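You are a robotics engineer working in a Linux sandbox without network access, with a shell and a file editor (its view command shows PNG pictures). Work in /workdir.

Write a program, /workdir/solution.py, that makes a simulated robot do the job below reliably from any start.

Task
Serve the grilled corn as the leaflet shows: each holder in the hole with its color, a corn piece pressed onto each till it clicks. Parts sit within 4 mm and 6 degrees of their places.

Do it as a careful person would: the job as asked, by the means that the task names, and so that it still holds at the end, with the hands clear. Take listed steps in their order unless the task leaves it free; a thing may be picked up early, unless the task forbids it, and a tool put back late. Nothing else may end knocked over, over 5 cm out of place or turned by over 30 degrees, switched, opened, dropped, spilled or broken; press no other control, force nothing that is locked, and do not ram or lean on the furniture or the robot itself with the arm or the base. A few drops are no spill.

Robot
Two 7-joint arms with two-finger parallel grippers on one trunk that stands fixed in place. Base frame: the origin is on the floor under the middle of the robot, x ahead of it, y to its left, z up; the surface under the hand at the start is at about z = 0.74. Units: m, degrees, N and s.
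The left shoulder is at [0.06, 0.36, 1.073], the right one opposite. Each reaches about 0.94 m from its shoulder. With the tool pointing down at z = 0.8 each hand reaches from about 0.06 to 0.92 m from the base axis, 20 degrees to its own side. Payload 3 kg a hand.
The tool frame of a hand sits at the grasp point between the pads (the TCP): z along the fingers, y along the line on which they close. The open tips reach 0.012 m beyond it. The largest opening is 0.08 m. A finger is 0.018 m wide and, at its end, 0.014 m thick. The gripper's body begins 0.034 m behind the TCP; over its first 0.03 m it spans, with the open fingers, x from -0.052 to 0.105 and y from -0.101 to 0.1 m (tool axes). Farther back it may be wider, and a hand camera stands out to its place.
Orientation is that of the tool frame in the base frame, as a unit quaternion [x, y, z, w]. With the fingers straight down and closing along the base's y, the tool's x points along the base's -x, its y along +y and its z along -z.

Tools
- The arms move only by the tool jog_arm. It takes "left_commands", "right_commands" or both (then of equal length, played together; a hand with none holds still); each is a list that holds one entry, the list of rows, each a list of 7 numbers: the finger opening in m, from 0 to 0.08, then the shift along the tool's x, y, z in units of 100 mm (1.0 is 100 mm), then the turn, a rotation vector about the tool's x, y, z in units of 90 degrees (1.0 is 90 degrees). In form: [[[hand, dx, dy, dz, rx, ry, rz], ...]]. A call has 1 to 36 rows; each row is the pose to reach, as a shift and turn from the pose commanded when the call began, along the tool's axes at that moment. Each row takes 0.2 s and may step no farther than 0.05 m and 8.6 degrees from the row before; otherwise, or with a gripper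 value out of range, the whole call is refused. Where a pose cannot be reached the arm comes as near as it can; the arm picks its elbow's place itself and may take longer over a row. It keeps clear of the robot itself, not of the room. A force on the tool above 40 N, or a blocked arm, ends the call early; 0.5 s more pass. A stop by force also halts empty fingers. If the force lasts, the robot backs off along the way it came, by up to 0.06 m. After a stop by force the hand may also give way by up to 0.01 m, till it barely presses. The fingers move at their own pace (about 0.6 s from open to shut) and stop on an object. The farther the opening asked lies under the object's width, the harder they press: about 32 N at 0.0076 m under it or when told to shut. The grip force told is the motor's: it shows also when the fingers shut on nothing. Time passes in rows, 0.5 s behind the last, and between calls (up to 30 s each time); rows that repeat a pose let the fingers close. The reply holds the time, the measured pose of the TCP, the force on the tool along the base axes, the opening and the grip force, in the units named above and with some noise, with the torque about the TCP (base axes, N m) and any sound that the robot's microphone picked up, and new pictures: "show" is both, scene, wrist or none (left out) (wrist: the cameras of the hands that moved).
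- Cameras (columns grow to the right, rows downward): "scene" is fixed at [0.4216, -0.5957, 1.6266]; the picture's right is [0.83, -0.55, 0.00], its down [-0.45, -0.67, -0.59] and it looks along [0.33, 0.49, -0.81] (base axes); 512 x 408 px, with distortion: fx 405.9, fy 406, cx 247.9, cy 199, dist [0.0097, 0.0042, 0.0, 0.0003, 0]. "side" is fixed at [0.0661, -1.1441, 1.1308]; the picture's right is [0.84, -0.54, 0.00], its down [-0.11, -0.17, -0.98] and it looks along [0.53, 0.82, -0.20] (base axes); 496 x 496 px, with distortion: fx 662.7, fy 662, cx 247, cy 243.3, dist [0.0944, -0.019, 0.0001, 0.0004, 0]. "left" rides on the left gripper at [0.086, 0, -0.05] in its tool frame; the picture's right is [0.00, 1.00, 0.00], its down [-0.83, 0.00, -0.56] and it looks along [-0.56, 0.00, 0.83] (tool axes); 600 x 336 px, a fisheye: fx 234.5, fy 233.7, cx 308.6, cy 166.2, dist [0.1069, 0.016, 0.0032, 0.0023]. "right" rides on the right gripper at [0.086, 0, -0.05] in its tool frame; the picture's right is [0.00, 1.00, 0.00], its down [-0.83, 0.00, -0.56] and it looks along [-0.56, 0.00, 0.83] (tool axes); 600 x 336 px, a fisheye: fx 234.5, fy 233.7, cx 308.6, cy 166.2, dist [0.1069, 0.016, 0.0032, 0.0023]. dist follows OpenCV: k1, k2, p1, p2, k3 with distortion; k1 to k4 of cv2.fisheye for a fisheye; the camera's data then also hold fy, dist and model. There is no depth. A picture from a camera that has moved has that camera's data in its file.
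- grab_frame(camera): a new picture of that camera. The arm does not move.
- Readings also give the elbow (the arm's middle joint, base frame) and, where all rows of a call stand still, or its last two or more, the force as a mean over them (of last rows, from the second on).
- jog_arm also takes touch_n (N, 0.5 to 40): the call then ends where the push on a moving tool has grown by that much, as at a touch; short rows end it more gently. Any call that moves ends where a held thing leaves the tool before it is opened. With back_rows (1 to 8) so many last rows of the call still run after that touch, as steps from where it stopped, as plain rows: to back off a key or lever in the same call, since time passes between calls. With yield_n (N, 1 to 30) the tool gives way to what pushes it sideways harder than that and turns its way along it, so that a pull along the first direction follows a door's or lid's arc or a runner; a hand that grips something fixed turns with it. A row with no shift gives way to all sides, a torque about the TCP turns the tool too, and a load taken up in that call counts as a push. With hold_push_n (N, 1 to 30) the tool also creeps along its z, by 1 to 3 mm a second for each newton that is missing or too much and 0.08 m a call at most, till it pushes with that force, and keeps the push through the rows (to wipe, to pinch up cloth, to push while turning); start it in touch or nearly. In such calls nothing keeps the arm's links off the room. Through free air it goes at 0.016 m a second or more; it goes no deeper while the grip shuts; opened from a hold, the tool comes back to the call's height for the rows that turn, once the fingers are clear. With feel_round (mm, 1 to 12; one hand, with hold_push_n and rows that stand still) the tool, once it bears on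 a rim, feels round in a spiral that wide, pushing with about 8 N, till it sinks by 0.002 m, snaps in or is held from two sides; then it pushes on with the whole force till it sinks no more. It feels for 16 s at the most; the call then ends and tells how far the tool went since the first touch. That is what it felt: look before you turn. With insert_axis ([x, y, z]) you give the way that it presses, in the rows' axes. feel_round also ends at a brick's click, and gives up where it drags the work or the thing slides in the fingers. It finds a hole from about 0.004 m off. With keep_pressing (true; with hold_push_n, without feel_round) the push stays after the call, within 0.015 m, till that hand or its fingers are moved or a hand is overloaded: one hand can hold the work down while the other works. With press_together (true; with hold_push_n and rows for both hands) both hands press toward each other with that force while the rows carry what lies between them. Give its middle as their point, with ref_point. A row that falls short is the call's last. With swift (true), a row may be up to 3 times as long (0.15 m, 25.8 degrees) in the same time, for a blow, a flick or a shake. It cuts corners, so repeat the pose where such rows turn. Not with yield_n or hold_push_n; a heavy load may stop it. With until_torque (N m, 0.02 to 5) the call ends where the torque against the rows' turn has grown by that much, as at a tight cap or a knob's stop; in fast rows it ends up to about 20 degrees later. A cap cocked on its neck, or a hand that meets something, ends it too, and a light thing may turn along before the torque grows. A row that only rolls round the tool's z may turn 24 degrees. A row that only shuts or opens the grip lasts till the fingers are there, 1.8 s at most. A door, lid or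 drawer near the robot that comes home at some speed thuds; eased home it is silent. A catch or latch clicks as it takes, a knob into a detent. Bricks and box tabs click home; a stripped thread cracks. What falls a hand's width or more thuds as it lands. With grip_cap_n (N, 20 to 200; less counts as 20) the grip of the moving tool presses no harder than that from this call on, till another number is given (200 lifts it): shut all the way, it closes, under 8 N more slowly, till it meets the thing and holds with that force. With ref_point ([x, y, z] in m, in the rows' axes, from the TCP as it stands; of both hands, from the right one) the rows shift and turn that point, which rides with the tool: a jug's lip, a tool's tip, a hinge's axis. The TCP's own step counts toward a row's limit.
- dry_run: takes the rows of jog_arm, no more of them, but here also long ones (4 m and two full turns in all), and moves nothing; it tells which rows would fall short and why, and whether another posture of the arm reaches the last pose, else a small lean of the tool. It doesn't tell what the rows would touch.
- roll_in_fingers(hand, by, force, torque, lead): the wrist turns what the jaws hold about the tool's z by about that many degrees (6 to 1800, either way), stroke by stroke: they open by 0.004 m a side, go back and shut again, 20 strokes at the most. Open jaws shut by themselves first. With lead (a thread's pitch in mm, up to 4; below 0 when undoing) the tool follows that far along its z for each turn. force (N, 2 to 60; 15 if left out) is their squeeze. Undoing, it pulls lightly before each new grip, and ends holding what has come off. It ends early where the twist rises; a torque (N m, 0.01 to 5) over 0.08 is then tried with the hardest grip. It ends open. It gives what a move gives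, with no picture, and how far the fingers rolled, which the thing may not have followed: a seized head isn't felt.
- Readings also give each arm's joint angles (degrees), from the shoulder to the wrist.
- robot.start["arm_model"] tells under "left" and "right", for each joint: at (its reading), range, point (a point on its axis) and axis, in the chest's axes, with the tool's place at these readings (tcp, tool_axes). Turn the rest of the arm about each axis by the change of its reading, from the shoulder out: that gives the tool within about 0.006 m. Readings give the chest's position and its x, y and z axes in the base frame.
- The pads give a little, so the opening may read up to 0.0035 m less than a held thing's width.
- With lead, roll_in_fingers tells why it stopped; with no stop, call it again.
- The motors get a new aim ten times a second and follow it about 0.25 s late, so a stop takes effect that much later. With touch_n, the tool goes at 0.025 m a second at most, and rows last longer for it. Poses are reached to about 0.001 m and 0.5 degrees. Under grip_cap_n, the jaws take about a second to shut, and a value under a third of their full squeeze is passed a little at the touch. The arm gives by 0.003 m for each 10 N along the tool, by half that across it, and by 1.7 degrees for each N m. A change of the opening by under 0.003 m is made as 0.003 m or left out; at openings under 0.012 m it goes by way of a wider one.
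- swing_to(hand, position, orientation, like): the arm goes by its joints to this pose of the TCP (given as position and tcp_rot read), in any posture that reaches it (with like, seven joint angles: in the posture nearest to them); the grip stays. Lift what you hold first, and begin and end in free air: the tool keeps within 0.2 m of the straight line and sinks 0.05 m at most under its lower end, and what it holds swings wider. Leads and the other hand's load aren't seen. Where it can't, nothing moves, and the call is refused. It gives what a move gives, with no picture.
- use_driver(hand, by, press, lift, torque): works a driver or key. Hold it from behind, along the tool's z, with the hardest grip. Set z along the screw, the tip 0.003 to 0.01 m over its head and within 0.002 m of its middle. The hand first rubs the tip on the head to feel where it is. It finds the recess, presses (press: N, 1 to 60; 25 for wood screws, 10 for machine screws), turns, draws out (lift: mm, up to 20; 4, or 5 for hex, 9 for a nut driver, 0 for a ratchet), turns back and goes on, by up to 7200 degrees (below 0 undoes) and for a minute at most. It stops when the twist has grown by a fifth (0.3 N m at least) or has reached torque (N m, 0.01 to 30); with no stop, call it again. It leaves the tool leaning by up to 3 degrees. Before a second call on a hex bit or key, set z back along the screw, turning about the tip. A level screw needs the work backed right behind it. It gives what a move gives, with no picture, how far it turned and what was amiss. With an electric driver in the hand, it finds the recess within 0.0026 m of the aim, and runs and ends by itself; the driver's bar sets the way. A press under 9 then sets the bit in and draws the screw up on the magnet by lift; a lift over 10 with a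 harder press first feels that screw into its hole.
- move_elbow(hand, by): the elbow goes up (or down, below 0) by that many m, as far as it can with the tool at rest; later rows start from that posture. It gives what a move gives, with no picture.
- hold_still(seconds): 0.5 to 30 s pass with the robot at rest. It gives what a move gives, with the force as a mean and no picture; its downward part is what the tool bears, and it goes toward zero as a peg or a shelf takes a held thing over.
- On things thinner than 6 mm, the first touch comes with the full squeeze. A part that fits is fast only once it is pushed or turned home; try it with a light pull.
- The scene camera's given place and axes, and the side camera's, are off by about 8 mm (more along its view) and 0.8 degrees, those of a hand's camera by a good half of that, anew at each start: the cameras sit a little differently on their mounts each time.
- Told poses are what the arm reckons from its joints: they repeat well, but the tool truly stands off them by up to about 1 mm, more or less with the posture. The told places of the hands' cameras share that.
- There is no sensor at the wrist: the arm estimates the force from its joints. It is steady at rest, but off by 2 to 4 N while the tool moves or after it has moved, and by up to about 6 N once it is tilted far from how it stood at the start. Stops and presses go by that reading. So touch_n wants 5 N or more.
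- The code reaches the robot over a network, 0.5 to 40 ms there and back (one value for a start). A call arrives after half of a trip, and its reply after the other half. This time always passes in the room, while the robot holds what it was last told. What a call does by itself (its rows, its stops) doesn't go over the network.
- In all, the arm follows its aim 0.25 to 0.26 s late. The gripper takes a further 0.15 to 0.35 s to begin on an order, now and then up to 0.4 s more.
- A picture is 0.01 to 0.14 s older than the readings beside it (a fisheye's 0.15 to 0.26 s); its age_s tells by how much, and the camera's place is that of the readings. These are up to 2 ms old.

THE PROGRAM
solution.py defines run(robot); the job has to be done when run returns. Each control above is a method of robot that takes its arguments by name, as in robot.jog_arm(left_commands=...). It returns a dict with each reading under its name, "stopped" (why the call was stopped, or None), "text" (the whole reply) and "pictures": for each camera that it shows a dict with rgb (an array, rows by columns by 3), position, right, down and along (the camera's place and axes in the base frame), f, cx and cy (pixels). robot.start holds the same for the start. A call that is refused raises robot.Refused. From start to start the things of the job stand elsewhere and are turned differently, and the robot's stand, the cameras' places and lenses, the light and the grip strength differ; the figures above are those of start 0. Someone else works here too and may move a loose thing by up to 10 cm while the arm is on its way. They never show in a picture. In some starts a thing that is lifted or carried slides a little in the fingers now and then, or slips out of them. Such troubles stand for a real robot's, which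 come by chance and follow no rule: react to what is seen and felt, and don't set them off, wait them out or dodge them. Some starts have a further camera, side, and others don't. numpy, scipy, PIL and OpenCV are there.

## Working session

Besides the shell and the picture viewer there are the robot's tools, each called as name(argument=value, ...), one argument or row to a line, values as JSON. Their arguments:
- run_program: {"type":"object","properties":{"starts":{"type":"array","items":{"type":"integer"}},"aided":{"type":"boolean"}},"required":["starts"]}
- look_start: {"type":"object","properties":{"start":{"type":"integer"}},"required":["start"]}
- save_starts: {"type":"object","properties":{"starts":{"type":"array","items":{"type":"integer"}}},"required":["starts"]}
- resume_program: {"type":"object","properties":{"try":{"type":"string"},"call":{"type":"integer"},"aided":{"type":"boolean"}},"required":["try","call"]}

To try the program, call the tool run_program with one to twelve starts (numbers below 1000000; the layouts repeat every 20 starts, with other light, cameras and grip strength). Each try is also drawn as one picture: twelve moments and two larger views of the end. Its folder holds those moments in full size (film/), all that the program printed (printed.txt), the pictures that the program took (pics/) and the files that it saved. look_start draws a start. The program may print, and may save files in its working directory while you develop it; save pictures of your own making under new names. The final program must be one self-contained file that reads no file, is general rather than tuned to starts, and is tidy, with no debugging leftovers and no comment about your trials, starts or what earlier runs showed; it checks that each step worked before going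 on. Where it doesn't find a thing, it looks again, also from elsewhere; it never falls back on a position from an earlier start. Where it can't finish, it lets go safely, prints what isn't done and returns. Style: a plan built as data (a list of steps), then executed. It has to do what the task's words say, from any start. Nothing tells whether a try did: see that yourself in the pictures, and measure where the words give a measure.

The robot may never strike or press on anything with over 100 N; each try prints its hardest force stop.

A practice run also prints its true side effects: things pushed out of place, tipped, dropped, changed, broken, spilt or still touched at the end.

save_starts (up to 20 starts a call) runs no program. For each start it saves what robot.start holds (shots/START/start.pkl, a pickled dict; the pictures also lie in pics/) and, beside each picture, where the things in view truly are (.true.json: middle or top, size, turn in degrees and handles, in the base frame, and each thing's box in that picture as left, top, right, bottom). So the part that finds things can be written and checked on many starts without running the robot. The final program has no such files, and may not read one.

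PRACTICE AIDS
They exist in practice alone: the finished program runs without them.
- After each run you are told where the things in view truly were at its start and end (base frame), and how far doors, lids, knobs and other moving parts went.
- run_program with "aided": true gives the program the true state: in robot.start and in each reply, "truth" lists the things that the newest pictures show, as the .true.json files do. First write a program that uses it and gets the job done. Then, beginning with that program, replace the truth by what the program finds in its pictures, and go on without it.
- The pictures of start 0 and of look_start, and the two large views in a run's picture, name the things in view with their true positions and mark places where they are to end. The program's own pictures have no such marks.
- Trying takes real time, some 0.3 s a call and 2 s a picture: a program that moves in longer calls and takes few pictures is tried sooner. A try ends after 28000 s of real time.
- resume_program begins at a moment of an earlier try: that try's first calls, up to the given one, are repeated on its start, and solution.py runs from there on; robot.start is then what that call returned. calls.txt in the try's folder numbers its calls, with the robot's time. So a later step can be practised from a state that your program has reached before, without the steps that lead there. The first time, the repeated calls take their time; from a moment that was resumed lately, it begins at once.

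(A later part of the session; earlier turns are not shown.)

```bash
cd /workdir; cat src/a_head.py src/c_arm.py
```

```text
"""Serve grilled corn: each holder in the hole of its colour, then a corn piece clicked onto each.

The hand cameras find everything. They are first calibrated on the coloured rings of the stand.
Lengths are in m and angles in degrees, in the robot's base frame unless a name says otherwise.
"""
import copy
import itertools
import math
from collections import Counter
from dataclasses import dataclass, replace
from functools import cached_property

import cv2
import numpy as np
from scipy.optimize import least_squares, linear_sum_assignment
from scipy.spatial.transform import Rotation

UP = np.array([0.0, 0.0, 1.0])
TABLE = 0.74
TRAY_FLOOR, TRAY_RIM, SOCKET_TOP = TABLE + 0.004, TABLE + 0.011, TABLE + 0.024
STAND_LENGTH, STAND_WIDTH, STAND_TOP = 0.31, 0.12, TABLE + 0.047
HOLES = np.array([[-0.12, 0.025, 0], [-0.06, -0.025, 0], [0, 0.025, 0], [0.06, -0.025, 0], [0.12, 0.025, 0]])
HOLE_DEPTH = 0.032
HEAD_TOP = 0.074    # where a corn piece sits on a holder, over the holder's bottom end
COLOURS = ("red", "white", "blue", "green", "purple")
WORK_AREA = ((0.33, 0.92), (-0.72, 0.72))


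class Trouble(Exception):
    """Something did not go as expected; the step may be tried again."""


class Slip(Trouble):
    """The held part is no longer between the fingers."""


# ---------------------------------------------------------------- geometry

def unit(v):
    return v / (np.linalg.norm(v, axis=-1, keepdims=True) + 1e-12)


def dot(a, b):
    return np.sum(a * b, axis=-1, keepdims=True)


def turn(axis, degrees):
    """The rotation matrix about a unit axis."""
    x, y, z = map(float, axis)
    c, s = math.cos(math.radians(degrees)), math.sin(math.radians(degrees))
    k = 1 - c
    return np.array([[k * x * x + c, k * x * y - s * z, k * x * z + s * y],
                     [k * x * y + s * z, k * y * y + c, k * y * z - s * x],
                     [k * x * z - s * y, k * y * z + s * x, k * z * z + c]])


def level(heading):
    """Horizontal unit vector(s) of a heading."""
    a = np.radians(heading)
    return np.stack([np.cos(a), np.sin(a), np.zeros_like(a)], -1)


def heading_of(v):
    return np.degrees(np.arctan2(v[1], v[0]))


def angle_between(a, b):
    return np.degrees(np.arccos(np.clip(np.dot(a, b), -1, 1)))


def at_height(point, z):
    return np.array([point[0], point[1], z])


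def apart(a, b):
    """Horizontal distance."""
    return float(np.hypot(a[0] - b[0], a[1] - b[1]))


def tool_axes(yaw, pitch=0.0):
    """Fingers down; at yaw 0 the camera is on the robot's side; a positive pitch raises the camera."""
    return turn(UP, yaw) @ turn((0, 1, 0), 180 + pitch)


@dataclass(frozen=True)
class Shape:
    """A turned body. Heights count along its axis from the bottom end."""
    rims: tuple       # (height, radius, +1 / -1 for a face that looks up / down, 0 for a flat ring)
    sides: tuple      # (height, radius) where the flanks are looked for
    solid: tuple      # (height, radius) of balls that fill the body
    probe: tuple      # (height, radius) of a place that is sure to show the body's colour
    length: float
    widths: tuple     # what the fingers may read when they hold it


RING = Shape(rims=((0, 0.019, 0), (0, -0.0075, 0)), sides=(), solid=(), probe=(0, 0.013), length=0, widths=())
HOLDER = Shape(rims=((0.0015, 0.0066, -1), (0.062, 0.012, -1), (0.073, 0.012, 1)),
               sides=tuple((h, 0.0068) for h in np.linspace(0.004, 0.05, 10)) + ((0.065, 0.012), (0.069, 0.012)),
               solid=((0.007, 0.008), (0.022, 0.008), (0.037, 0.008), (0.052, 0.008), (0.066, 0.013),
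                      (0.082, 0.004), (0.092, 0.004), (0.102, 0.004), (0.111, 0.003)),
               probe=(0.066, 0.006), length=0.114, widths=(0.0044, 0.0136))
HOLDER_IN_RING = replace(HOLDER, rims=((HOLE_DEPTH, 0.019, 0), *HOLDER.rims[1:]), sides=HOLDER.sides[-2:])
CORN = Shape(rims=((0, 0.023, -1), (0.072, 0.023, 1)),
             sides=tuple((h, 0.0235) for h in np.linspace(0.005, 0.067, 8)),
             solid=((0.016, 0.026), (0.036, 0.026), (0.052, 0.027)),
             probe=(0.036, 0.016), length=0.072, widths=(0.045, 0.049, 0.071))


@dataclass(eq=False)
class Part:
    shape: Shape
    colour: str
    foot: np.ndarray      # middle of the bottom end
    axis: np.ndarray      # from the bottom end to the top
    score: float = 0.0    # how well it matched the pictures, 1 at best
    end_known: bool = False    # for lying corn: whether it was seen which end has the bore

    def at(self, height):
        return self.foot + height * self.axis

    @property
    def middle(self):
        return self.at(self.shape.length / 2)

    @property
    def lying(self):
        return abs(self.axis[2]) < 0.7

    @property
    def leaning(self):
        """Lying, or standing askew."""
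        return abs(self.axis[2]) < 0.985

    def flipped(self):
        return replace(self, foot=self.at(self.shape.length), axis=-self.axis)

    def balls(self):
        return np.array([[*self.at(h), r] for h, r in self.shape.solid])


@dataclass
class Stand:
    centre: np.ndarray    # middle of the top face
    yaw: float
    colours: tuple = ()

    def place(self, points):
        return self.centre + points @ turn(UP, self.yaw).T

    def covers(self, points):
        local = np.abs((points - self.centre) @ turn(UP, self.yaw))
        return (local[..., 0] < STAND_LENGTH / 2) & (local[..., 1] < STAND_WIDTH / 2)

    def hole(self, colour):
        return self.place(HOLES[self.colours.index(colour)])

    def ring(self, colour):
        return Part(RING, colour, self.hole(colour), UP)

    def seat(self, shape, hole, colour):
        """A holder in the hole of one colour, or a corn piece on that holder."""
        return Part(shape, colour, self.hole(hole) + UP * (HEAD_TOP * (shape is CORN) - HOLE_DEPTH), UP)

    def balls(self):
        x, y = np.meshgrid(np.linspace(-1, 1, 17) * (STAND_LENGTH / 2 - 0.007), np.linspace(-1, 1, 7) * (STAND_WIDTH / 2 - 0.007))
        return np.insert(self.place(np.stack([x.ravel(), y.ravel(), np.full(x.size, -0.011)], -1)), 3, 0.012, axis=1)


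def hand_boxes(opening):
    """The hand as boxes (low corner, high corner) in the tool frame; the first four are the fingers."""
    w = opening / 2
    return np.array([[[-0.009, w, -0.012], [0.009, w + 0.014, 0.012]],
                     [[-0.009, -w - 0.014, -0.012], [0.009, -w, 0.012]],
                     [[-0.011, w, -0.034], [0.011, w + 0.027, -0.012]],
                     [[-0.011, -w - 0.027, -0.034], [0.011, -w, -0.012]],
                     [[-0.022, -0.102, -0.06], [0.022, 0.102, -0.034]],
                     [[-0.03, -0.104, -0.11], [0.03, 0.104, -0.06]],
                     [[-0.054, -0.025, -0.085], [-0.02, 0.025, -0.044]],
                     [[0.074, -0.015, -0.085], [0.112, 0.015, -0.048]],
                     [[0.03, -0.015, -0.1], [0.08, 0.015, -0.068]],
                     [[-0.046, -0.095, -0.15], [0.046, 0.095, -0.11]],
                     [[-0.06, -0.06, -0.29], [0.06, 0.06, -0.15]]])


def box_corners(boxes):
    pick = np.array(list(itertools.product((0, 1), repeat=3)))
    return boxes[:, pick, np.arange(3)]


# ---------------------------------------------------------------- arms

REACH = 0.795    # from the shoulder to the wrist


@dataclass(frozen=True)
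class Pose:
    tcp: np.ndarray
    yaw: float
    pitch: float = 0.0

    @cached_property
    def axes(self):
        return tool_axes(self.yaw, self.pitch)

    @property
    def wrist(self):
        return self.tcp - 0.207 * self.axes[:, 2]

    def raised(self, by):
        return replace(self, tcp=self.tcp + by * UP)

    def backed(self, by):
        return replace(self, tcp=self.tcp - by * self.axes[:, 2])

    def at_height(self, z):
        return replace(self, tcp=at_height(self.tcp, z))

    def towards(self, other, share):
        return Pose(self.tcp + share * (other.tcp - self.tcp), self.yaw + share * (other.yaw - self.yaw),
                    self.pitch + share * (other.pitch - self.pitch))


@dataclass(frozen=True)
class Grip:
    """How a part sits in the hand: its foot in the tool frame, and the pitch at which it is upright."""
    foot: tuple
    lean: float

    @classmethod
    def at(cls, height, lean, short=0.0):
        """The grip at that height on the part, with the TCP stopping short of its axis."""
        return cls(tuple(short * UP - height * cls((), lean).axis), lean)

    @classmethod
    def of(cls, part, tcp, axes):
        axis = part.axis @ axes
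        return cls(tuple((part.foot - tcp) @ axes), np.degrees(np.arctan2(axis[0], -axis[2])))

    @property
    def axis(self):
        return np.array([np.sin(np.radians(self.lean)), 0, -np.cos(np.radians(self.lean))])

    def shut_on(self, part, tcp, axes):
        """The grip that results when the fingers shut on the part, which brings it to their middle."""
        grip = self.of(part, tcp, axes)
        return replace(grip, foot=(grip.foot[0], 0.0, grip.foot[2]))

    def holding(self, part, tcp, axes):
        return replace(part, foot=tcp + axes @ self.foot, axis=axes @ self.axis)

    def pose(self, part, yaw):
        """The hand's pose on a part, at the yaw nearest to the given one that suits the part's axis."""
        if part.leaning:
            yaw += (heading_of(part.axis) - yaw + 90) % 180 - 90
        tilt = np.degrees(np.arctan2(part.axis @ level(yaw), part.axis[2]))
        pitch = (self.lean + tilt + 180) % 360 - 180
        return Pose(part.foot - tool_axes(yaw, pitch) @ self.foot, yaw, pitch)


@dataclass(frozen=True)
class EndGrip(Grip):
    """On the two ends of a lying corn piece, which leaves the hand's pitch free."""
    foot: tuple = (0.0, -CORN.length / 2, 0.0)
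    lean: float = 90
    pitch: float = 0.0

    @property
    def axis(self):
        return np.array([0.0, 1.0, 0.0])

    def shut_on(self, part, tcp, axes):
        return self

    def pose(self, part, yaw):
        return Pose(part.middle + 0.003 * UP, yaw + (heading_of(part.axis) - yaw) % 180 - 90, self.pitch)


class Arm:
    def __init__(self, robot, side):
        self.robot, self.side, self.camera = robot, side, Camera()
        model, chest = robot.start["arm_model"][side], np.array(robot.start["chest axes"])
        self.model = {key: np.array(model[key]) @ chest for key in ("point", "axis", "tcp", "tool_axes")}
        self.model["axis"] = unit(self.model["axis"])
        for key in ("point", "tcp"):
            self.model[key] += robot.start["chest position"]
        self.zero, self.limits = np.array(model["at"]), np.array(model["range"])
        self.shoulder, self.sense = self.model["point"][0], np.sign(self.model["axis"][0][2])
        self.pose = Pose(np.zeros(3), 0.0)
        self.read(robot.start)
        self.opening, self.clicks, self.bumps = min(self.width, 0.08), 0, 0

    # -- what the arm can reach

    def azimuth(self, point):
        return heading_of(point - self.shoulder)

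    def stretch(self, pose):
        return np.linalg.norm(pose.wrist - self.shoulder)

    def drawn_in(self, pose):
        """The pose or, if that is out of reach, the nearest one at the same height that is not."""
        arm = pose.wrist - self.shoulder
        excess = np.hypot(arm[0], arm[1]) - np.sqrt((REACH - 0.0005) ** 2 - arm[2] ** 2)
        return replace(pose, tcp=pose.tcp - max(excess, 0) * level(heading_of(arm)))

    def forward(self, joints):
        rotation, shift, points, axes = np.eye(3), np.zeros(3), [], []
        for point, axis, angle in zip(self.model["point"], self.model["axis"], joints - self.zero):
            points.append(rotation @ point + shift)
            axes.append(rotation @ axis)
            rotation = rotation @ turn(axis, angle)
            shift = points[-1] - rotation @ point
        return rotation @ self.model["tcp"] + shift, rotation @ self.model["tool_axes"].T, np.array(points), np.array(axes)

    def joints_for(self, pose):
        """The joint angles for a pose with the elbow on top, or None."""
        if self.stretch(pose) > REACH:
            return None
        azimuth, free, goal = self.azimuth(pose.tcp), [0, 1, 3, 4, 5, 6], pose.axes
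        joints = np.array([self.sense * azimuth, 25, 0, 100, 0, 55, self.sense * (azimuth - pose.yaw)])
        for _ in range(30):
            tcp, axes, points, joint_axes = self.forward(joints)
            error = np.concatenate([pose.tcp - tcp, 0.3 * cv2.Rodrigues(goal @ axes.T)[0][:, 0]])
            if np.linalg.norm(error) < 0.0005:
                return joints
            jacobian = np.hstack([np.cross(joint_axes, tcp - points), 0.3 * joint_axes])[free]
            step = np.degrees(np.linalg.solve(jacobian @ jacobian.T + 1e-4 * np.eye(6), jacobian @ error))
            joints[free] += step * min(1, 20 / np.abs(step).max())
        return None

    def forearm_for(self, pose):
        """Points from the wrist to the elbow at a pose; None if a joint is near its limit, or the elbow nearly straight."""
        joints = self.joints_for(pose)
        if joints is None or np.any(joints < self.limits[:, 0] + 10) or np.any(joints > self.limits[:, 1] - 10):
            return None
        calm = abs(joints[4]) < (100 if joints[5] > 14 else 15)    # a straight wrist must not bend sideways
        return np.linspace(*self.forward(joints)[2][[5, 3]], 5) if joints[3] > 49 and calm else None

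    # -- moving

    def read(self, reply):
        self.tcp, self.width = np.array(reply[self.side + "_position"]), reply[self.side + "_width"]
        self.axes, self.joints = Rotation.from_quat(reply[self.side + "_tcp_rot"]).as_matrix(), reply[self.side + "_joint angles"]
        yaw = self.pose.yaw + (heading_of(self.axes[:, 1]) - 90 - self.pose.yaw + 180) % 360 - 180
        self.pose = Pose(self.tcp, yaw, np.degrees(np.arctan2(self.axes[2, 0], -self.axes[2, 2])))

    def command(self, control, **arguments):
        try:
            reply = control(**arguments)
        except self.robot.Refused as refusal:
            raise Trouble(f"a move was refused: {refusal}") from refusal
        self.read(reply)
        self.clicks += "snap" in reply["text"]
        if "left the tool" in (reply["stopped"] or ""):
            raise Slip("the part slipped out of the fingers")
        return reply

    def jog(self, rows, **options):
        commands = {self.side + "_commands": [[[float(v) for v in (self.opening, *row)] for row in rows]]}
        return self.command(self.robot.jog_arm, **commands, **options)

    def straighten(self):
        """The elbow drifts sideways over many moves; this brings it back on top while the hand stays."""
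        like = self.joints_for(self.pose) if abs(self.joints[2]) > 12 else None
        if like is not None and abs(like[0] - self.joints[0]) < 90:
            self.command(self.robot.swing_to, hand=self.side, position=self.tcp.tolist(),
                         orientation=Rotation.from_matrix(self.axes).as_quat().tolist(), like=like.tolist())

    def still(self, rows, **options):
        return self.jog([[0] * 6] * rows, **options)

    def slide(self, goal, step=0.035, **options):
        """Goes straight towards a pose until it is there or is stopped; gives the last reply."""
        while True:
            start = self.pose
            turning = np.hypot(goal.yaw - start.yaw, goal.pitch - start.pitch)
            count = int(max((np.linalg.norm(goal.tcp - start.tcp) + 0.0026 * turning) / step, turning / 7)) + 1
            poses = [self.drawn_in(start.towards(goal, i / count)) for i in range(1, min(count, 24) + 1)]
            reply = self.jog([[*(pose.tcp - self.tcp) @ self.axes * 10,
                               *Rotation.from_matrix(self.axes.T @ pose.axes).as_rotvec(degrees=True) / 90]
                              for pose in poses], **options)
            if reply["stopped"] or count <= 24 or np.linalg.norm(self.tcp - poses[-1].tcp) > 0.02:
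                return reply

    def move(self, goal, within=0.004, step=0.035):
        """Goes to a pose through free air."""
        goal = self.drawn_in(goal)
        for _ in range(3):
            stopped = self.slide(goal, step)["stopped"]
            if stopped:
                self.bumps += 1
                raise Trouble(f"the {self.side} arm was stopped: {stopped}")
            askew = Rotation.from_matrix(self.axes.T @ goal.axes).magnitude()
            if np.linalg.norm(goal.tcp - self.tcp) < within and askew < 8 * within:
                return
        if np.linalg.norm(goal.tcp - self.tcp) > 0.004 or askew > 0.04:
            raise Trouble(f"the {self.side} arm falls short of a pose")

    def rise(self):
        """Goes straight up, over everything on the table."""
        if self.tcp[2] < 0.96:
            self.slide(self.pose.at_height(0.98), 0.025)

    def feel_towards(self, goal, force=7, step=0.005):
        """Goes slowly to a pose; tells whether it touched something on the way."""
        return bool(self.slide(goal, step, touch_n=force)["stopped"])

    def lower(self, goal, within):
        """Comes down gently over a pose, and then goes to it exactly."""
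        self.move(goal.at_height(max(self.tcp[2], goal.tcp[2])))
        if self.feel_towards(goal):
            raise Trouble("the part met something on its way down")
        self.move(goal, within)

    def fingers(self, opening):
        if opening != self.opening:
            self.opening = opening
            self.still(2)

    def release(self):
        self.fingers(min(self.width + 0.02, 0.08))

    def press_down(self, force, rows, **options):
        self.still(rows, hold_push_n=force, insert_axis=[float(v) for v in -UP @ self.axes], **options)

    def look(self):
        reply = self.still(1, show="wrist")
        return Picture(reply["pictures"][self.side], self.camera, self.tcp, self.axes, self.width)
```

```bash
cd /workdir; cat src/d_plan.py
```

```text
# ---------------------------------------------------------------- choosing grips and routes

def spike_grip(lean, short=0.0):
    """On a holder's spike, with the finger tips just clear of the head."""
    a = np.radians(abs(lean))
    return Grip.at(HEAD_TOP + 0.0015 + 0.012 * np.cos(a) + 0.009 * np.sin(a), lean, short)


# Small leans lengthen the reach; large ones turn a part between lying and standing.
GRIPS = {HOLDER: [spike_grip(lean) for lean in (0, -8, -14, -20)]
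         + [spike_grip(lean, 0.006) for lean in (-41, 65)] + [Grip.at(0.1, 65, 0.008)]
         + [Grip.at(height, lean, 0.008) for height in (0.045, 0.028, 0.1) for lean in (-90, 90)],
         CORN: [Grip.at(0.052, lean) for lean in (0, -8, -14, -20)]
         + [Grip.at(0.052, lean, 0.004) for lean in (-41, 65)]
         + [Grip.at(0.036, lean, 0.002) for lean in (-110, -90, 90)] + [Grip.at(0.02, 139, 0.004)]}
END_GRIPS = [EndGrip(pitch=pitch) for pitch in (0, -20, 20, -35, 35)]
OPEN_TO_PICK = {HOLDER: 0.03, CORN: 0.08}
OPEN_TO_LEAVE = {HOLDER: 0.025, CORN: 0.066}
LOOK_BACK = {HOLDER: 0.07, CORN: 0.085}    # how far the hand stands back for its look before a pick


@dataclass(eq=False)
class Transfer:
    """One pick and place: to a hole of the stand or, with no hole, to a spot on the table."""
    arm: Arm
    grip: Grip
    part: Part
    pick: Pose
    goal: Part
    place: Pose
    hole: str
    first_sight: tuple = ()    # the picture just before the grip, and the part in it
    troubles: int = 0


class Planner:
    """Finds hand poses that are in reach and clear of the things on the table."""

    def __init__(self, balls, clutter, far, left):
        self.balls, self.clutter, self.far, self.left = balls, clutter, far, left
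        self.known = {}

    @staticmethod
    def gap(pose, boxes, balls):
        local = (balls[:, :3] - pose.tcp) @ pose.axes
        outside = np.maximum(np.maximum(boxes[:, None, 0] - local, local - boxes[:, None, 1]), 0)
        return np.min(np.linalg.norm(outside, axis=-1) - balls[:, 3], initial=1.0)

    def room(self, points):
        """How far the points keep from the leaflet, which leans back behind the work, and from the wall on the left."""
        return min(np.min(self.far + 0.36 * (points[..., 2] - TABLE) - points[..., 0]), np.min(self.left - points[..., 1]))

    def clearance(self, pose, opening):
        boxes = hand_boxes(opening)
        corners = pose.tcp + box_corners(boxes) @ pose.axes.T
        if corners[:4, :, 2].min() < TABLE + 0.001 or corners[4:, :, 2].min() < TRAY_RIM + 0.002:
            return 0.0
        return min(self.gap(pose, boxes, self.balls), self.room(corners) + 0.01)

    def in_reach(self, arm, pose):
        forearm = arm.forearm_for(pose)
        if forearm is None:
            return False
        gaps = np.min(np.linalg.norm(self.balls[:, :3] - forearm[:, None], axis=-1) - self.balls[:, 3], axis=1)
        return forearm[0, 2] > TABLE + 0.14 and self.room(forearm[0]) > 0.07 and gaps[0] > 0.13 and gaps.min() > 0.09

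    def allows(self, arm, pose):
        return self.clearance(pose, arm.opening) > 0.01 and self.in_reach(arm, pose)

    def best_pose(self, arm, part, grip, picking):
        """The (cost, pose) at which to pick up or to put down the part, or None."""
        key = (arm, part, grip, picking)
            self.known[key] = self.seek_pose(*key)

    def seek_pose(self, arm, part, grip, picking):
        azimuth = arm.azimuth(part.middle)
        opening = (OPEN_TO_PICK if picking else OPEN_TO_LEAVE)[part.shape]
        options = []
        for turned in range(-180, 181, 180) if part.leaning else range(-195, 196, 15):
            pose = grip.pose(part, azimuth + turned)
            if not -43 < pose.pitch < 68:
                continue
            way = [pose, pose.backed(LOOK_BACK[part.shape]) if picking else pose.raised(0.06), pose.raised(0.12)]
            clearance = min(self.clearance(p, opening) for p in way[:2])
            if clearance > 0.003:
                brushes = self.gap(pose, hand_boxes(opening), self.clutter) < 0
                cost = (abs(pose.yaw - azimuth) / 90 + abs(pose.pitch) / 12 + 12 * ramp(clearance, 0.014, 0) ** 2
                        + 3 * brushes + 0.6 * ramp(arm.stretch(pose), 0.7, REACH))
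                options.append((cost, way))
        for cost, way in sorted(options, key=lambda option: option[0]):
            if all(self.in_reach(arm, pose) for pose in way):
                return cost, way[0]
        return None

    def transfer(self, holds, part, goal, hole):
        """The (cost, transfer) of the cheapest pick and place, with one (arm, grip) of the holds, to the goal."""
        best = (np.inf, None)
        if hole and part.leaning:    # it is first stood up, and then gripped squarely
            return best
        for arm, grip in holds:
            if abs(grip.lean) > 25 and not (part.lying or goal.lying):
                continue
            if sum(abs(grip.pose(p, 0).pitch) for p in (part, goal) if not p.leaning) / 12 >= best[0]:
                continue
            pick = self.best_pose(arm, part, grip, picking=True)
            place = pick and self.best_pose(arm, goal, grip, picking=False)
            if place and pick[0] + place[0] < best[0]:
                best = (pick[0] + place[0], Transfer(arm, grip, part, pick[1], goal, place[1], hole))
        return best[0] + 3 * apart(part.middle, goal.middle), best[1]

    def route(self, holds, part, stages):
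        """The (cost, first transfer) of the cheapest route through one (pose, hole or None) of each stage."""
        best = (np.inf, None)
        for stop, hole in stages[0]:
            cost, leg = self.transfer(holds, part, stop, hole)
            if cost < best[0] and len(stages) > 1:
                cost += self.route(holds, stop, stages[1:])[0]
            if cost < best[0]:
                best = (cost, leg)
        return best
```

```bash
cd /workdir; cat src/e_job.py
```

```text
# ---------------------------------------------------------------- the job

# Hand positions (x, y towards the arm's own side, z) and pitches for looking over the table.
SURVEYS = [[((0.52, 0.42, 1.03), 0), ((0.73, 0.33, 1.03), 0), ((0.57, 0.08, 1.05), 0)],
           [((0.68, 0.44, 1.02), 0), ((0.66, 0.14, 1.03), 10), ((0.50, 0.22, 1.03), 15)],
           [((0.58, 0.44, 1.05), 15), ((0.76, 0.22, 1.02), 0), ((0.48, 0.02, 1.05), 10)]]
PARKED = {"left": np.array([0.6, 0.44, 1.18]), "right": np.array([0.6, -0.53, 1.18])}
# Yaw, pitch, height and the distance short of the stand's middle for calibrating a camera.
CALIBRATION_VIEWS = [(-65, 0, 0.97, 0.04), (-10, -18, 0.98, 0.10), (0, 0, 0.92, 0.02), (10, 18, 0.98, -0.03), (65, 0, 0.97, 0.04)]
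BORE_DARKNESS = 0.2     # an end face with the bore is darker in the middle than this, a plain one is not
MOST_TROUBLES, MOST_ACTIONS = 7, 30    # for each part
MOST_TRIES = 3          # with the same arm and grip, before another way is sought
MOST_BUMPS = 2          # after so many stops in what should be free air, the job is given up


class Job:
    def __init__(self, robot):
        self.arms = [Arm(robot, "left"), Arm(robot, "right")]
        self.stand = None
        self.loose = []                                  # parts that are not yet at their places
        self.done = {HOLDER: set(), CORN: set()}         # colours of the holes that have theirs
        self.load = None                                 # the transfer whose part is in a hand
        self.far, self.left = 0.0, 0.57                  # how far ahead and to the left there is known to be room
        self.grid = table_grid(0.01, TABLE)
        self.bare = np.zeros(self.grid.shape[:2])        # where bare table was seen
        self.flat = np.zeros(self.grid.shape[:2])        # where table, wood or corn was seen
        self.tries = Counter()                           # how often each (arm, grip) was tried for the present hole
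        self.surveys = itertools.cycle(SURVEYS[1:] + SURVEYS[:1])

    # -- what is on the table

    def seat(self, shape, hole):
        return self.stand.seat(shape, hole, hole if shape is HOLDER else "corn")

    def seated(self):
        return [self.seat(shape, hole) for shape, holes in self.done.items() for hole in holes]

    def planner(self, without=None):
        parts = [part for part in self.loose + self.seated() if part is not without]
        balls = np.concatenate([self.stand.balls(), *(part.balls() for part in parts)])
        clutter = self.grid[::2, ::2][cv2.blur(self.flat, (5, 5))[::2, ::2] < 0.65]
        clutter = np.insert(clutter + 0.022 * UP, 3, 0.013, axis=1)
        for x, y, _ in (part.middle for part in self.loose if part.shape is CORN or sunk(part)):
            self.far, self.left = max(self.far, x + 0.035), max(self.left, y + 0.15)
        return Planner(balls, clutter, max(self.far, self.stand.balls()[:, 0].max() + 0.01), self.left)

    def free_spots(self, part, goal):
        """Bare places on the table, the handiest first."""
        bare = cv2.erode(self.bare, cv2.getStructuringElement(cv2.MORPH_ELLIPSE, (11, 11)), borderValue=0) > 0.6
        spots, planner = self.grid[::3, ::3][bare[::3, ::3]], self.planner(part)
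        room = np.min(np.linalg.norm(spots[:, None, :2] - planner.balls[:, :2], axis=-1) - planner.balls[:, 3], axis=1)
        spots = spots[(room > 0.06) & (spots[:, 0] < planner.far - 0.06) & (spots[:, 0] > 0.42)]
        chosen = []
        for spot in sorted(spots, key=lambda s: apart(s, part.middle) + apart(s, goal.middle)):
            if all(apart(spot, other) > 0.05 for other in chosen):
                chosen.append(spot)
        return chosen[:16]

    def update(self, old, new):
        self.loose = [new if part is old else part for part in self.loose]
        return new

    def holds(self, arm):
        return self.load is not None and self.load.arm is arm

    # -- moving about

    def travel(self, arm, goal):
        """Goes to a pose with the other arm parked."""
        for other in self.arms:
            if other is not arm:
                self.park(other)
        self.fly(arm, goal)

    def fly(self, arm, goal):
        """Up, across and down to a pose, over everything near the way."""
        start, height = arm.pose, 0.0
        if self.stand is None:
            height = max(start.tcp[2], goal.tcp[2])
        elif apart(start.tcp, goal.tcp) > 0.012 or np.hypot(goal.yaw - start.yaw, goal.pitch - start.pitch) > 8:
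            balls = self.planner().balls
            tops = balls[:, 2] + balls[:, 3]
            for pose in (arm.drawn_in(start.towards(goal, share)) for share in np.linspace(0, 1, 12)):
                hang = -(box_corners(hand_boxes(0.08)) @ pose.axes[2]).min()
                if self.holds(arm):
                    held = self.load.grip.holding(self.load.part, np.zeros(3), pose.axes).balls()
                    hang = max(hang, np.max(held[:, 3] - held[:, 2]) + 0.012)
                for point, needs in ((pose.tcp, hang + 0.018), (pose.wrist, 0.11 + pose.tcp[2] - pose.wrist[2])):
                    near = np.linalg.norm(balls[:, :2] - point[:2], axis=1) < 0.17
                    height = max(height, np.max(tops[near], initial=SOCKET_TOP + 0.01) + needs)
        if start.tcp[2] < height - 0.004:
            arm.move(start.at_height(height))
        for pose in (goal.at_height(height), goal) if goal.tcp[2] < height - 0.004 else (goal,):
            if height:
                arm.straighten()
            arm.move(pose)

    @staticmethod
    def is_parked(arm):
        return np.linalg.norm(arm.tcp - PARKED[arm.side]) < 0.02

    def park(self, arm):
        if not self.is_parked(arm):
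            arm.rise()
            self.fly(arm, Pose(PARKED[arm.side], 0.0))

    def look_from(self, arm, pose):
        """A picture from the pose, or from the nearest one towards the shoulder that is allowed."""
        if self.stand is not None:
            planner, inwards = self.planner(), -level(arm.azimuth(pose.tcp))
            poses = (replace(pose, tcp=pose.tcp + inwards * back + UP * up)
                     for up in (0, 0.05) for back in np.arange(0, 0.25, 0.02))
            pose = next((p for p in poses if planner.allows(arm, p)), None)
            if pose is None:
                raise Trouble("there is no place to look from")
        self.travel(arm, pose)
        return arm.look()

    # -- looking

    def survey(self, arm, views):
        return [self.look_from(arm, Pose(np.array(place) * [1, -arm.sense, 1], 0.0, pitch)) for place, pitch in views]

    def set_up_camera(self, arm):
        """Finds the stand, calibrates the arm's camera on it, and gives the pictures of the arm's side."""
        for views in SURVEYS:
            pictures = self.survey(arm, views)
            score, stand = locate_stand(pictures)
            if score < 0.7:
                continue
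            self.stand = stand = replace(stand, colours=ring_colours(pictures, stand))
            outwards = arm.azimuth(stand.centre) / 2
            close = [self.look_from(arm, Pose(at_height(stand.centre - short * level(outwards + yaw), z), outwards + yaw, pitch))
                     for yaw, pitch, z, short in CALIBRATION_VIEWS]
            self.stand, misfit = calibrate(arm.camera, close, stand)
            note("cal", arm, misfit, self.stand, score)
            if misfit < 1.0:
                self.stand.colours = ring_colours(close, self.stand)
                return pictures
            arm.camera.mount = np.zeros(6)
        raise Trouble("the stand was not found")

    def chart_table(self, pictures):
        for picture in pictures:
            table, shown = picture.seen("table", self.grid)
            others = np.maximum(picture.seen("wood", self.grid)[0], picture.seen("corn", self.grid)[0])
            self.bare = np.maximum(self.bare, table * shown)
            self.flat = np.maximum(self.flat, np.maximum(table, others) * shown)

    def sight_seated(self, pictures, shape, hole, reach=0.004):
        """The holder in its hole, or the corn piece on it, if the pictures show it there; else None."""
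        seat = self.seat(shape, hole)
        seen = refine(pictures, seat if shape is CORN else replace(seat, shape=HOLDER_IN_RING), on_table(reach))
        filled = shape is CORN or seen_around(pictures, hole, seen.at(HOLE_DEPTH)[None], 0.004)[0] > 0.15
        note("seated", pictures[0], seat, replace(seen, shape=shape), seen_around(pictures, hole, seen.at(HOLE_DEPTH)[None], 0.004)[0])
        return seen if filled and seen.score > 0.5 and apart(seen.foot, seat.foot) < reach else None

    def find_anywhere(self, pictures, shape, colour, most, far):
        """Candidates for parts that stand or lie on the table, up to `far` ahead, or on the stand."""
        spots = (table_grid(0.006, TABLE + 0.002) if shape is CORN else table_grid(0.004, TABLE)).reshape(-1, 3)
        if shape is HOLDER:
            spots[on_black_tray(pictures, spots), 2] = TRAY_FLOOR
        on_stand = self.stand.covers(spots)
        spots[on_stand, 2] = STAND_TOP
        floors = spots[~on_stand & (spots[:, 0] < far)], spots[on_stand]
        return [part for floor in floors for part in find_parts(pictures, shape, colour, floor, most)]

    def find_holders(self, pictures):
        """Looks for the loose holders: on their tray, in another's hole or, failing these, anywhere."""
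        missing = [colour for colour in COLOURS if colour not in self.done[HOLDER]]
        self.loose = [part for part in self.loose if part.shape is not HOLDER]
        pictures = [picture.without([], self.stand) for picture in pictures]
        tray = table_grid(0.004, TRAY_FLOOR).reshape(-1, 3)
        tray = tray[on_black_tray(pictures, tray)]
        for colour in missing:
            found = find_parts(pictures, HOLDER, colour, tray, 1, lying=False)
            found += [settle(pictures, self.stand.seat(HOLDER, hole, colour), 0.003) for hole in missing if hole != colour]
            best = max((part.score for part in found), default=0.0)
            if best < 0.68:
                fallen = self.find_anywhere(pictures, HOLDER, colour, 1, self.planner().far + 0.02)
                if colour == "white":    # the table is nearly white too, so the spike counts as well
                    fallen = [part for part in fallen if part.score + 0.6 * spike_darkness(pictures, part) > 0.77]
                found += [part for part in fallen if part.score > best + 0.08]
            self.loose += distinct(found, 1)

    def find_corn(self, pictures):
        """Looks for the loose corn pieces: lying or standing about or, not clicked home, on a holder."""
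        perched = [self.seat(CORN, hole) for hole in self.done[HOLDER] - self.done[CORN] if self.sight_seated(pictures, CORN, hole)]
        on_holders = perched + [self.seat(CORN, hole) for hole in self.done[CORN]]
        pictures, most = [picture.without(on_holders, self.stand) for picture in pictures], len(COLOURS) - len(on_holders)
        found = distinct(self.find_anywhere(pictures, CORN, "corn", most, np.inf), most)
        self.loose = [part for part in self.loose if part.shape is not CORN] + perched + found

    def survey_anew(self):
        views = next(self.surveys)
        return [picture for arm in sorted(self.arms, key=self.is_parked) for picture in self.survey(arm, views)]

    def find_loose(self, shape, pictures):
        """Finds the loose parts of one kind, looking from more places while any is missing."""
        for further in range(len(SURVEYS)):
            if further:
                pictures = pictures + self.survey_anew()
            (self.find_holders if shape is HOLDER else self.find_corn)(pictures)
            if sum(part.shape is shape for part in self.loose) + len(self.done[shape]) == len(COLOURS):
                return

    def take_stock(self):
        """Finds the stand and all the parts."""
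        pictures = [picture for arm in self.arms for picture in self.set_up_camera(arm)]
        self.chart_table(pictures)
        for shape in (HOLDER, CORN):
            self.find_loose(shape, pictures)
        note("stock", self)

    def look_at_stand(self, arm):
        """Pictures of the stand from two sides."""
        outwards = arm.azimuth(self.stand.centre) / 2
        return [self.look_from(arm, Pose(at_height(self.stand.centre - 0.05 * level(outwards + yaw), 1.02), outwards + yaw))
                for yaw in (-40, 40)]

    def find_stand_again(self, pictures):
        stand = locate_stand(pictures, self.stand.yaw + np.arange(-30, 31, 5))[1]
        guesses = [self.stand, replace(self.stand, centre=at_height(stand.centre, self.stand.centre[2]), yaw=stand.yaw)]
        self.stand = max((refine_stand(pictures, guess, self.done) for guess in guesses), key=lambda fit: fit[0])[1]

    def look_again(self, shape, hole):
        """Looks anew at the stand, and at the held part or, with empty hands, for the loose parts."""
        arm = self.load.arm if self.load else self.arms[int(self.stand.hole(hole)[1] < 0)]
        pictures = self.look_at_stand(arm)
        if self.load:
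            self.load.grip = self.sight_grip(pictures, knocked=True)
            self.find_stand_again([picture.without([self.held_in(picture)]) for picture in pictures])
            return
        self.find_stand_again(pictures)
        fast = shape is HOLDER or sum(each.clicks for each in self.arms) > len(self.done[CORN])
        if fast and self.sight_seated(pictures, shape, hole):
            self.done[shape].add(hole)
        self.find_loose(shape, pictures + self.survey_anew())
        note("again", self)

    def sight(self, picture, part):
        """The part as a close picture shows it."""
        seen = settle([picture.without([], self.stand)], part, 0.012)
        note("sight", picture, part, seen)
        if seen.score < (0.2 if in_shadow(part) else 0.55):
            raise Trouble(f"the {part.colour} part is no longer where it was")
        if seen.shape is CORN and seen.axis[2] > 0.7 and bore_darkness(picture, seen.at(CORN.length), seen.axis) > BORE_DARKNESS:
            seen = seen.flipped()
        return self.update(part, seen)

    def tell_ends(self, part):
        """Looks at the ends of a lying corn piece; gives the piece with its bore at its foot, if they can be seen."""
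        views, darkness, planner = [], {}, self.planner()
        for arm, end in itertools.product(self.arms, (1, -1)):
            azimuth = arm.azimuth(part.middle)
            turned = (heading_of(end * part.axis) - azimuth + 180) % 360 - 180
            poses = (Pose(at_height(part.middle - end * 0.085 * part.axis, z), azimuth + turned + full)
                     for z in (0.87, 0.93) for full in (0, -360, 360))
            pose = next((p for p in poses if planner.allows(arm, p)), None)
            if pose:
                views.append((apart(arm.shoulder, part.middle) + abs(pose.yaw - azimuth) / 2000, arm, end, pose))
        for _, arm, end, pose in sorted(views, key=lambda view: view[0]):
            if end not in darkness and all(abs(d - BORE_DARKNESS) < 0.12 for d in darkness.values()):
                self.travel(arm, pose)
                picture = arm.look()
                seen = self.sight(picture, part)
                if apart(seen.middle, part.middle) > 0.02 or angle_between(seen.axis, part.axis) > 25:
                    raise Trouble("the lying corn piece has moved")
                part = seen
                darkness[end] = bore_darkness(picture, part.middle - end * part.axis * CORN.length / 2, -end * part.axis)
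                note("ends", end, darkness[end], picture, part)
        if not darkness:
            return part
        bore_first = darkness.get(1, BORE_DARKNESS) > darkness.get(-1, BORE_DARKNESS)
        return self.update(part, replace(part if bore_first else part.flipped(), end_known=True))

    # -- picking and placing

    def parts_for(self, shape, hole):
        return [part for part in self.loose if part.colour == self.seat(shape, hole).colour]

    def next_leg(self, part, goal, hole):
        """The first transfer of the simplest route that takes the part to its goal, or None."""
        def holds(grips):
            return [hold for hold in itertools.product(self.arms, grips) if self.tries[hold] < MOST_TRIES]

        def laid_on(spots):
            return [(Part(shape, part.colour, *resting(shape, spot, heading), end_known=True), None)
                    for spot in spots for heading in range(0, 360, 45) if part.axis[2] < 0.7]

        shape, spots, planner = part.shape, self.free_spots(part, goal), self.planner(part)
        upright = [(Part(shape, part.colour, spot, UP), None) for spot in spots]
        lying, farther = laid_on(spots[:6]), laid_on(spots[6:])
        routes = [(GRIPS[shape], [*stops, [(goal, hole)]]) for stops in ([], [upright], [lying], [lying, upright], [farther])]
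        if shape is CORN and part.lying:
            aside = [(replace(stop, end_known=False), None) for stop, _ in lying]
            routes = routes * part.end_known + [(END_GRIPS, [aside])]
        return next(filter(None, (planner.route(holds(grips), part, stages)[1] for grips, stages in routes)), None)

    def choose(self, shape, hole):
        """The next transfer towards filling the hole; parts that stand ready come first."""
        goal, parts = self.seat(shape, hole), self.parts_for(shape, hole)
        if not parts:
            raise Trouble(f"no {goal.colour} part is in sight")
        for part in sorted(parts, key=lambda p: (p.leaning or p.axis[2] < 0, apart(p.middle, goal.middle))):
            if part.lying and shape is CORN and not part.end_known:
                part = self.tell_ends(part)
            leg = self.next_leg(part, goal, hole)
            if leg:
                return leg
        raise Trouble(f"no way was found to the {hole} hole")

    def pick(self, transfer):
        """Takes the part if it is where the transfer expects it; if it is not, notes its new place."""
        note("transfer", transfer)
        arm, part, shape = transfer.arm, transfer.part, transfer.part.shape
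        self.tries[arm, transfer.grip] += 1
        arm.fingers(OPEN_TO_PICK[shape])
        self.travel(arm, transfer.pick.backed(LOOK_BACK[shape]))
        seen = self.sight(arm.look(), part)
        if apart(seen.middle, part.middle) > 0.006 or angle_between(seen.axis, part.axis) > 10:
            return
        pose = transfer.grip.pose(seen, transfer.pick.yaw)
        arm.move(pose.backed(LOOK_BACK[shape] - 0.01), within=0.001)
        arm.feel_towards(pose)
        picture = arm.look()
        there = seen if in_shadow(seen) else refine([picture.without([], self.stand)], seen, on_table(0.006), above=hidden_under(seen))
        note("there", picture, seen, there)
        if np.linalg.norm(arm.tcp - pose.tcp) > 0.003 or there.score < 0 or apart(there.middle, seen.middle) > 0.006:
            arm.move(pose.backed(LOOK_BACK[shape]))
            raise Trouble(f"the {part.colour} part is not between the fingers")
        arm.fingers(0.0)
        if all(abs(arm.width - width) > 0.003 for width in shape.widths):
            raise Trouble(f"the fingers closed to {arm.width:.4f} m on the {part.colour} part")
        self.loose.remove(seen)
        grip = transfer.grip.shut_on(there if shape is CORN and not seen.lying else seen, arm.tcp, arm.axes)
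        self.load = replace(transfer, part=seen, grip=grip, first_sight=(picture, there))
        self.lift()

    def lift(self):
        """Lifts the gripped part a little; if it slides in the fingers, it goes straight down again."""
        load, arm = self.load, self.load.arm
        grasp, gripped = arm.pose, arm.width
        arm.move(grasp.raised(0.04))
        slid = math.dist(self.sight_grip([arm.look()]).foot, load.grip.foot)
        if slid > 0.012 or arm.width < gripped - 0.003:
            self.set_down(arm, grasp, slid)
            self.leave(grasp)
            self.loose.append(load.part)
            raise Trouble("the part slid in the fingers and was put back")

    def leave(self, pose):
        """Opens the hand, which stands near the pose, and rises clear of the part."""
        arm, self.load = self.load.arm, None
        arm.release()
        arm.move(pose.raised(0.075))

    def held_in(self, picture):
        return self.load.grip.holding(self.load.part, picture.tcp, picture.axes)

    def sight_grip(self, pictures, knocked=False):
        """Checks that the part is still held, and measures how it sits in the fingers now."""
        self.check_load()
        load = self.load
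        if not -60 < load.grip.lean < 25:    # the fingers hide too much of it
            return load.grip
        fits = [holder_in_hand(picture, self.held_in(picture), knocked) if load.part.shape is HOLDER
                else corn_in_hand(picture, *load.first_sight) for picture in pictures]
        seen, picture = max(zip(fits, pictures), key=lambda pair: pair[0].score)
        note("held", picture, load, seen)
        return Grip.of(seen, picture.tcp, picture.axes) if seen.score > 0.55 else load.grip

    def deliver(self):
        """Brings the held part over its goal, measures both, and sets it in, on or down."""
        load, arm, shape, hole = self.load, self.load.arm, self.load.part.shape, self.load.hole
        goal = self.seat(shape, hole) if hole else load.goal
        if apart(goal.middle, load.goal.middle) > 0.012:
            option = self.planner().best_pose(arm, goal, load.grip, picking=False)
            if option is None:
                raise Trouble("the place is out of reach with this grip")
            load.goal, load.place = goal, option[1]
        self.travel(arm, load.grip.pose(goal, load.place.yaw).raised(0.085 if hole else 0.045))
        picture = arm.look()
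        load.grip = self.sight_grip([picture])
        if hole:
            place = self.sight_place(picture.without([self.held_in(picture)]), shape, hole)
            goal = replace(goal, foot=at_height(place, goal.foot[2]))
        pose = load.grip.pose(goal, load.place.yaw)
        if sunk(goal):
            self.insert_holder(arm, pose, sunk(goal))
        elif hole:
            self.press_corn(arm, pose)
        else:
            arm.lower(pose.raised(0.027), within=0.001)
            self.set_down(arm, pose)
        self.leave(pose)
        if not hole:
            self.loose.append(goal)
        elif self.sight_seated([arm.look()], shape, hole):
            self.done[shape].add(hole)
        else:
            raise Trouble("the part is not seen at its place")

    def sight_place(self, picture, shape, hole):
        """Where a close picture shows the empty hole for a holder, or the holder for a corn piece."""
        if shape is CORN:
            seen = self.sight_seated([picture], HOLDER, hole, 0.007)
        else:
            seen = refine([picture], self.stand.ring(hole), on_table(0.007))
            note("mark", picture, self.stand.ring(hole), seen)
        if seen is None or (shape is HOLDER and seen.score < 0.6):
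            raise Trouble("the place for the part is not where it was")
        return seen.foot

    def check_load(self):
        if self.load.arm.width < self.load.part.shape.widths[0] / 2:
            raise Slip("the part slipped out of the fingers")

    def insert_holder(self, arm, seated, depth):
        """Sinks the holder into its hole. It goes slowly past the rim, since a hard touch there swings it."""
        arm.lower(seated.raised(depth + 0.012), within=0.0005)
        if arm.feel_towards(seated.raised(depth - 0.01), force=6, step=0.0015):
            note("rim", arm, seated)
            arm.press_down(8, 3, feel_round=5)
            note("feel", arm, seated)
        else:
            arm.feel_towards(seated.raised(-0.008))
        note("insert", arm, seated)
        self.check_load()
        if arm.tcp[2] > seated.tcp[2] + depth - 0.012:
            raise Trouble("the holder did not go into the hole")

    def press_corn(self, arm, seated):
        arm.lower(seated.raised(HOLDER.length - HEAD_TOP + 0.012), within=0.001)
        clicks = arm.clicks
        arm.feel_towards(seated.raised(-0.01))
        note("touch", arm, seated)
        if arm.tcp[2] > seated.tcp[2] + 0.02:
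            raise Trouble("the corn piece missed the spike")
        for force in (22, 28, 32):
            if arm.clicks == clicks:
                arm.press_down(force, 9)
                note("press", arm, seated, arm.clicks - clicks)
        self.check_load()
        if arm.clicks == clicks:
            raise Trouble("the corn piece did not click")

    def set_down(self, arm, at_rest, slid=0.0):
        touched = arm.feel_towards(at_rest.raised(-0.012), force=6, step=0.0025)
        note("setdown", arm, at_rest, touched)
        self.check_load()
        if not touched or arm.tcp[2] > at_rest.tcp[2] + slid + 0.012:
            raise Trouble("the part did not come to rest")

    def put_back(self):
        """Returns the held part to where it was picked up."""
        self.load.goal, self.load.place, self.load.hole = self.load.part, self.load.pick, None
        self.deliver()

    def back_off(self):
        """After trouble: empty hands open, and all hands rise clear."""
        for arm in self.arms:
            if arm.opening == 0 and not self.holds(arm):
                arm.release()
            arm.rise()

    def let_go(self):
        """Lowers a part that is still held until it touches, where there is the most room, and leaves it there."""
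        load, arm, planner = self.load, self.load.arm, self.planner()
        poses = [replace(load.pick, tcp=spot + 0.16 * UP) for spot in self.free_spots(load.part, load.part)]
        poses = [pose for pose in poses if planner.allows(arm, pose)] or [load.pick.raised(0.08)]
        self.travel(arm, max(poses, key=lambda pose: min(apart(pose.tcp, ball) for ball in planner.balls)))
        arm.feel_towards(arm.pose.at_height(TABLE), force=6)
        arm.release()
        self.load = None
        arm.rise()

    def attempt(self, action, *arguments):
        """Runs an action and tells whether it worked; after trouble the hands are brought clear."""
        try:
            action(*arguments)
            return True
        except Trouble as trouble:
            print(f"{action.__name__.replace('_', ' ')}: {trouble}")
            if isinstance(trouble, Slip):
                self.load = None
            elif self.load:
                self.load.troubles += 1
            if action != self.back_off:
                self.attempt(self.back_off)
            return False

    # -- the steps of the plan

    def fetch(self, shape, hole):
        self.pick(self.choose(shape, hole))

    def fill(self, shape, hole):
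        """Brings a holder, or a corn piece, to one hole; after trouble it looks again and goes on."""
        if shape is CORN and hole not in self.done[HOLDER]:
            return
        troubles, worked = 0, True
        remedies = (self.deliver, self.deliver, self.deliver, self.put_back, self.let_go)
        self.tries.clear()
        for _ in range(MOST_ACTIONS):
            if hole in self.done[shape] or troubles == MOST_TROUBLES or sum(arm.bumps for arm in self.arms) >= MOST_BUMPS:
                break
            if not worked:
                worked = self.attempt(self.look_again, shape, hole)
                if worked and not self.load and not self.parts_for(shape, hole):
                    break
            elif not self.load:
                worked = self.attempt(self.fetch, shape, hole)
            else:
                worked = self.attempt(remedies[min(self.load.troubles, len(remedies) - 1)])
            troubles += not worked
        for action in (self.put_back, self.let_go):
            if self.load:
                self.attempt(action)

    def clear_hands(self):
        for arm in self.arms:
            self.park(arm)

    def holes_for(self, shape):
        """The holes, those first that lie farthest from the arm on the side of the parts."""
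        middle = np.mean([part.middle for part in self.loose if part.shape is shape] or [self.stand.centre], axis=0)
        shoulder = self.arms[int(middle[1] < 0)].shoulder
        return sorted(COLOURS, key=lambda hole: -apart(self.stand.hole(hole), shoulder))

    def report(self):
        missing = [f"the {hole} holder is not in its hole" for hole in COLOURS if hole not in self.done[HOLDER]]
        missing += [f"no corn piece is on the {hole} holder" for hole in COLOURS if hole not in self.done[CORN]]
        print("Not done: " + "; ".join(missing) if missing else "The corn is served.")


def note(*args):
    pass


def run(robot):
    job = Job(robot)
    plan = []
    if job.attempt(job.take_stock):
        for shape in (HOLDER, CORN):
            plan += 2 * [(job.fill, shape, hole) for hole in job.holes_for(shape)]    # the second round makes up for failures
    plan.append((job.clear_hands,))
    for action, *arguments in plan:
        job.attempt(action, *arguments)
    job.report()
```

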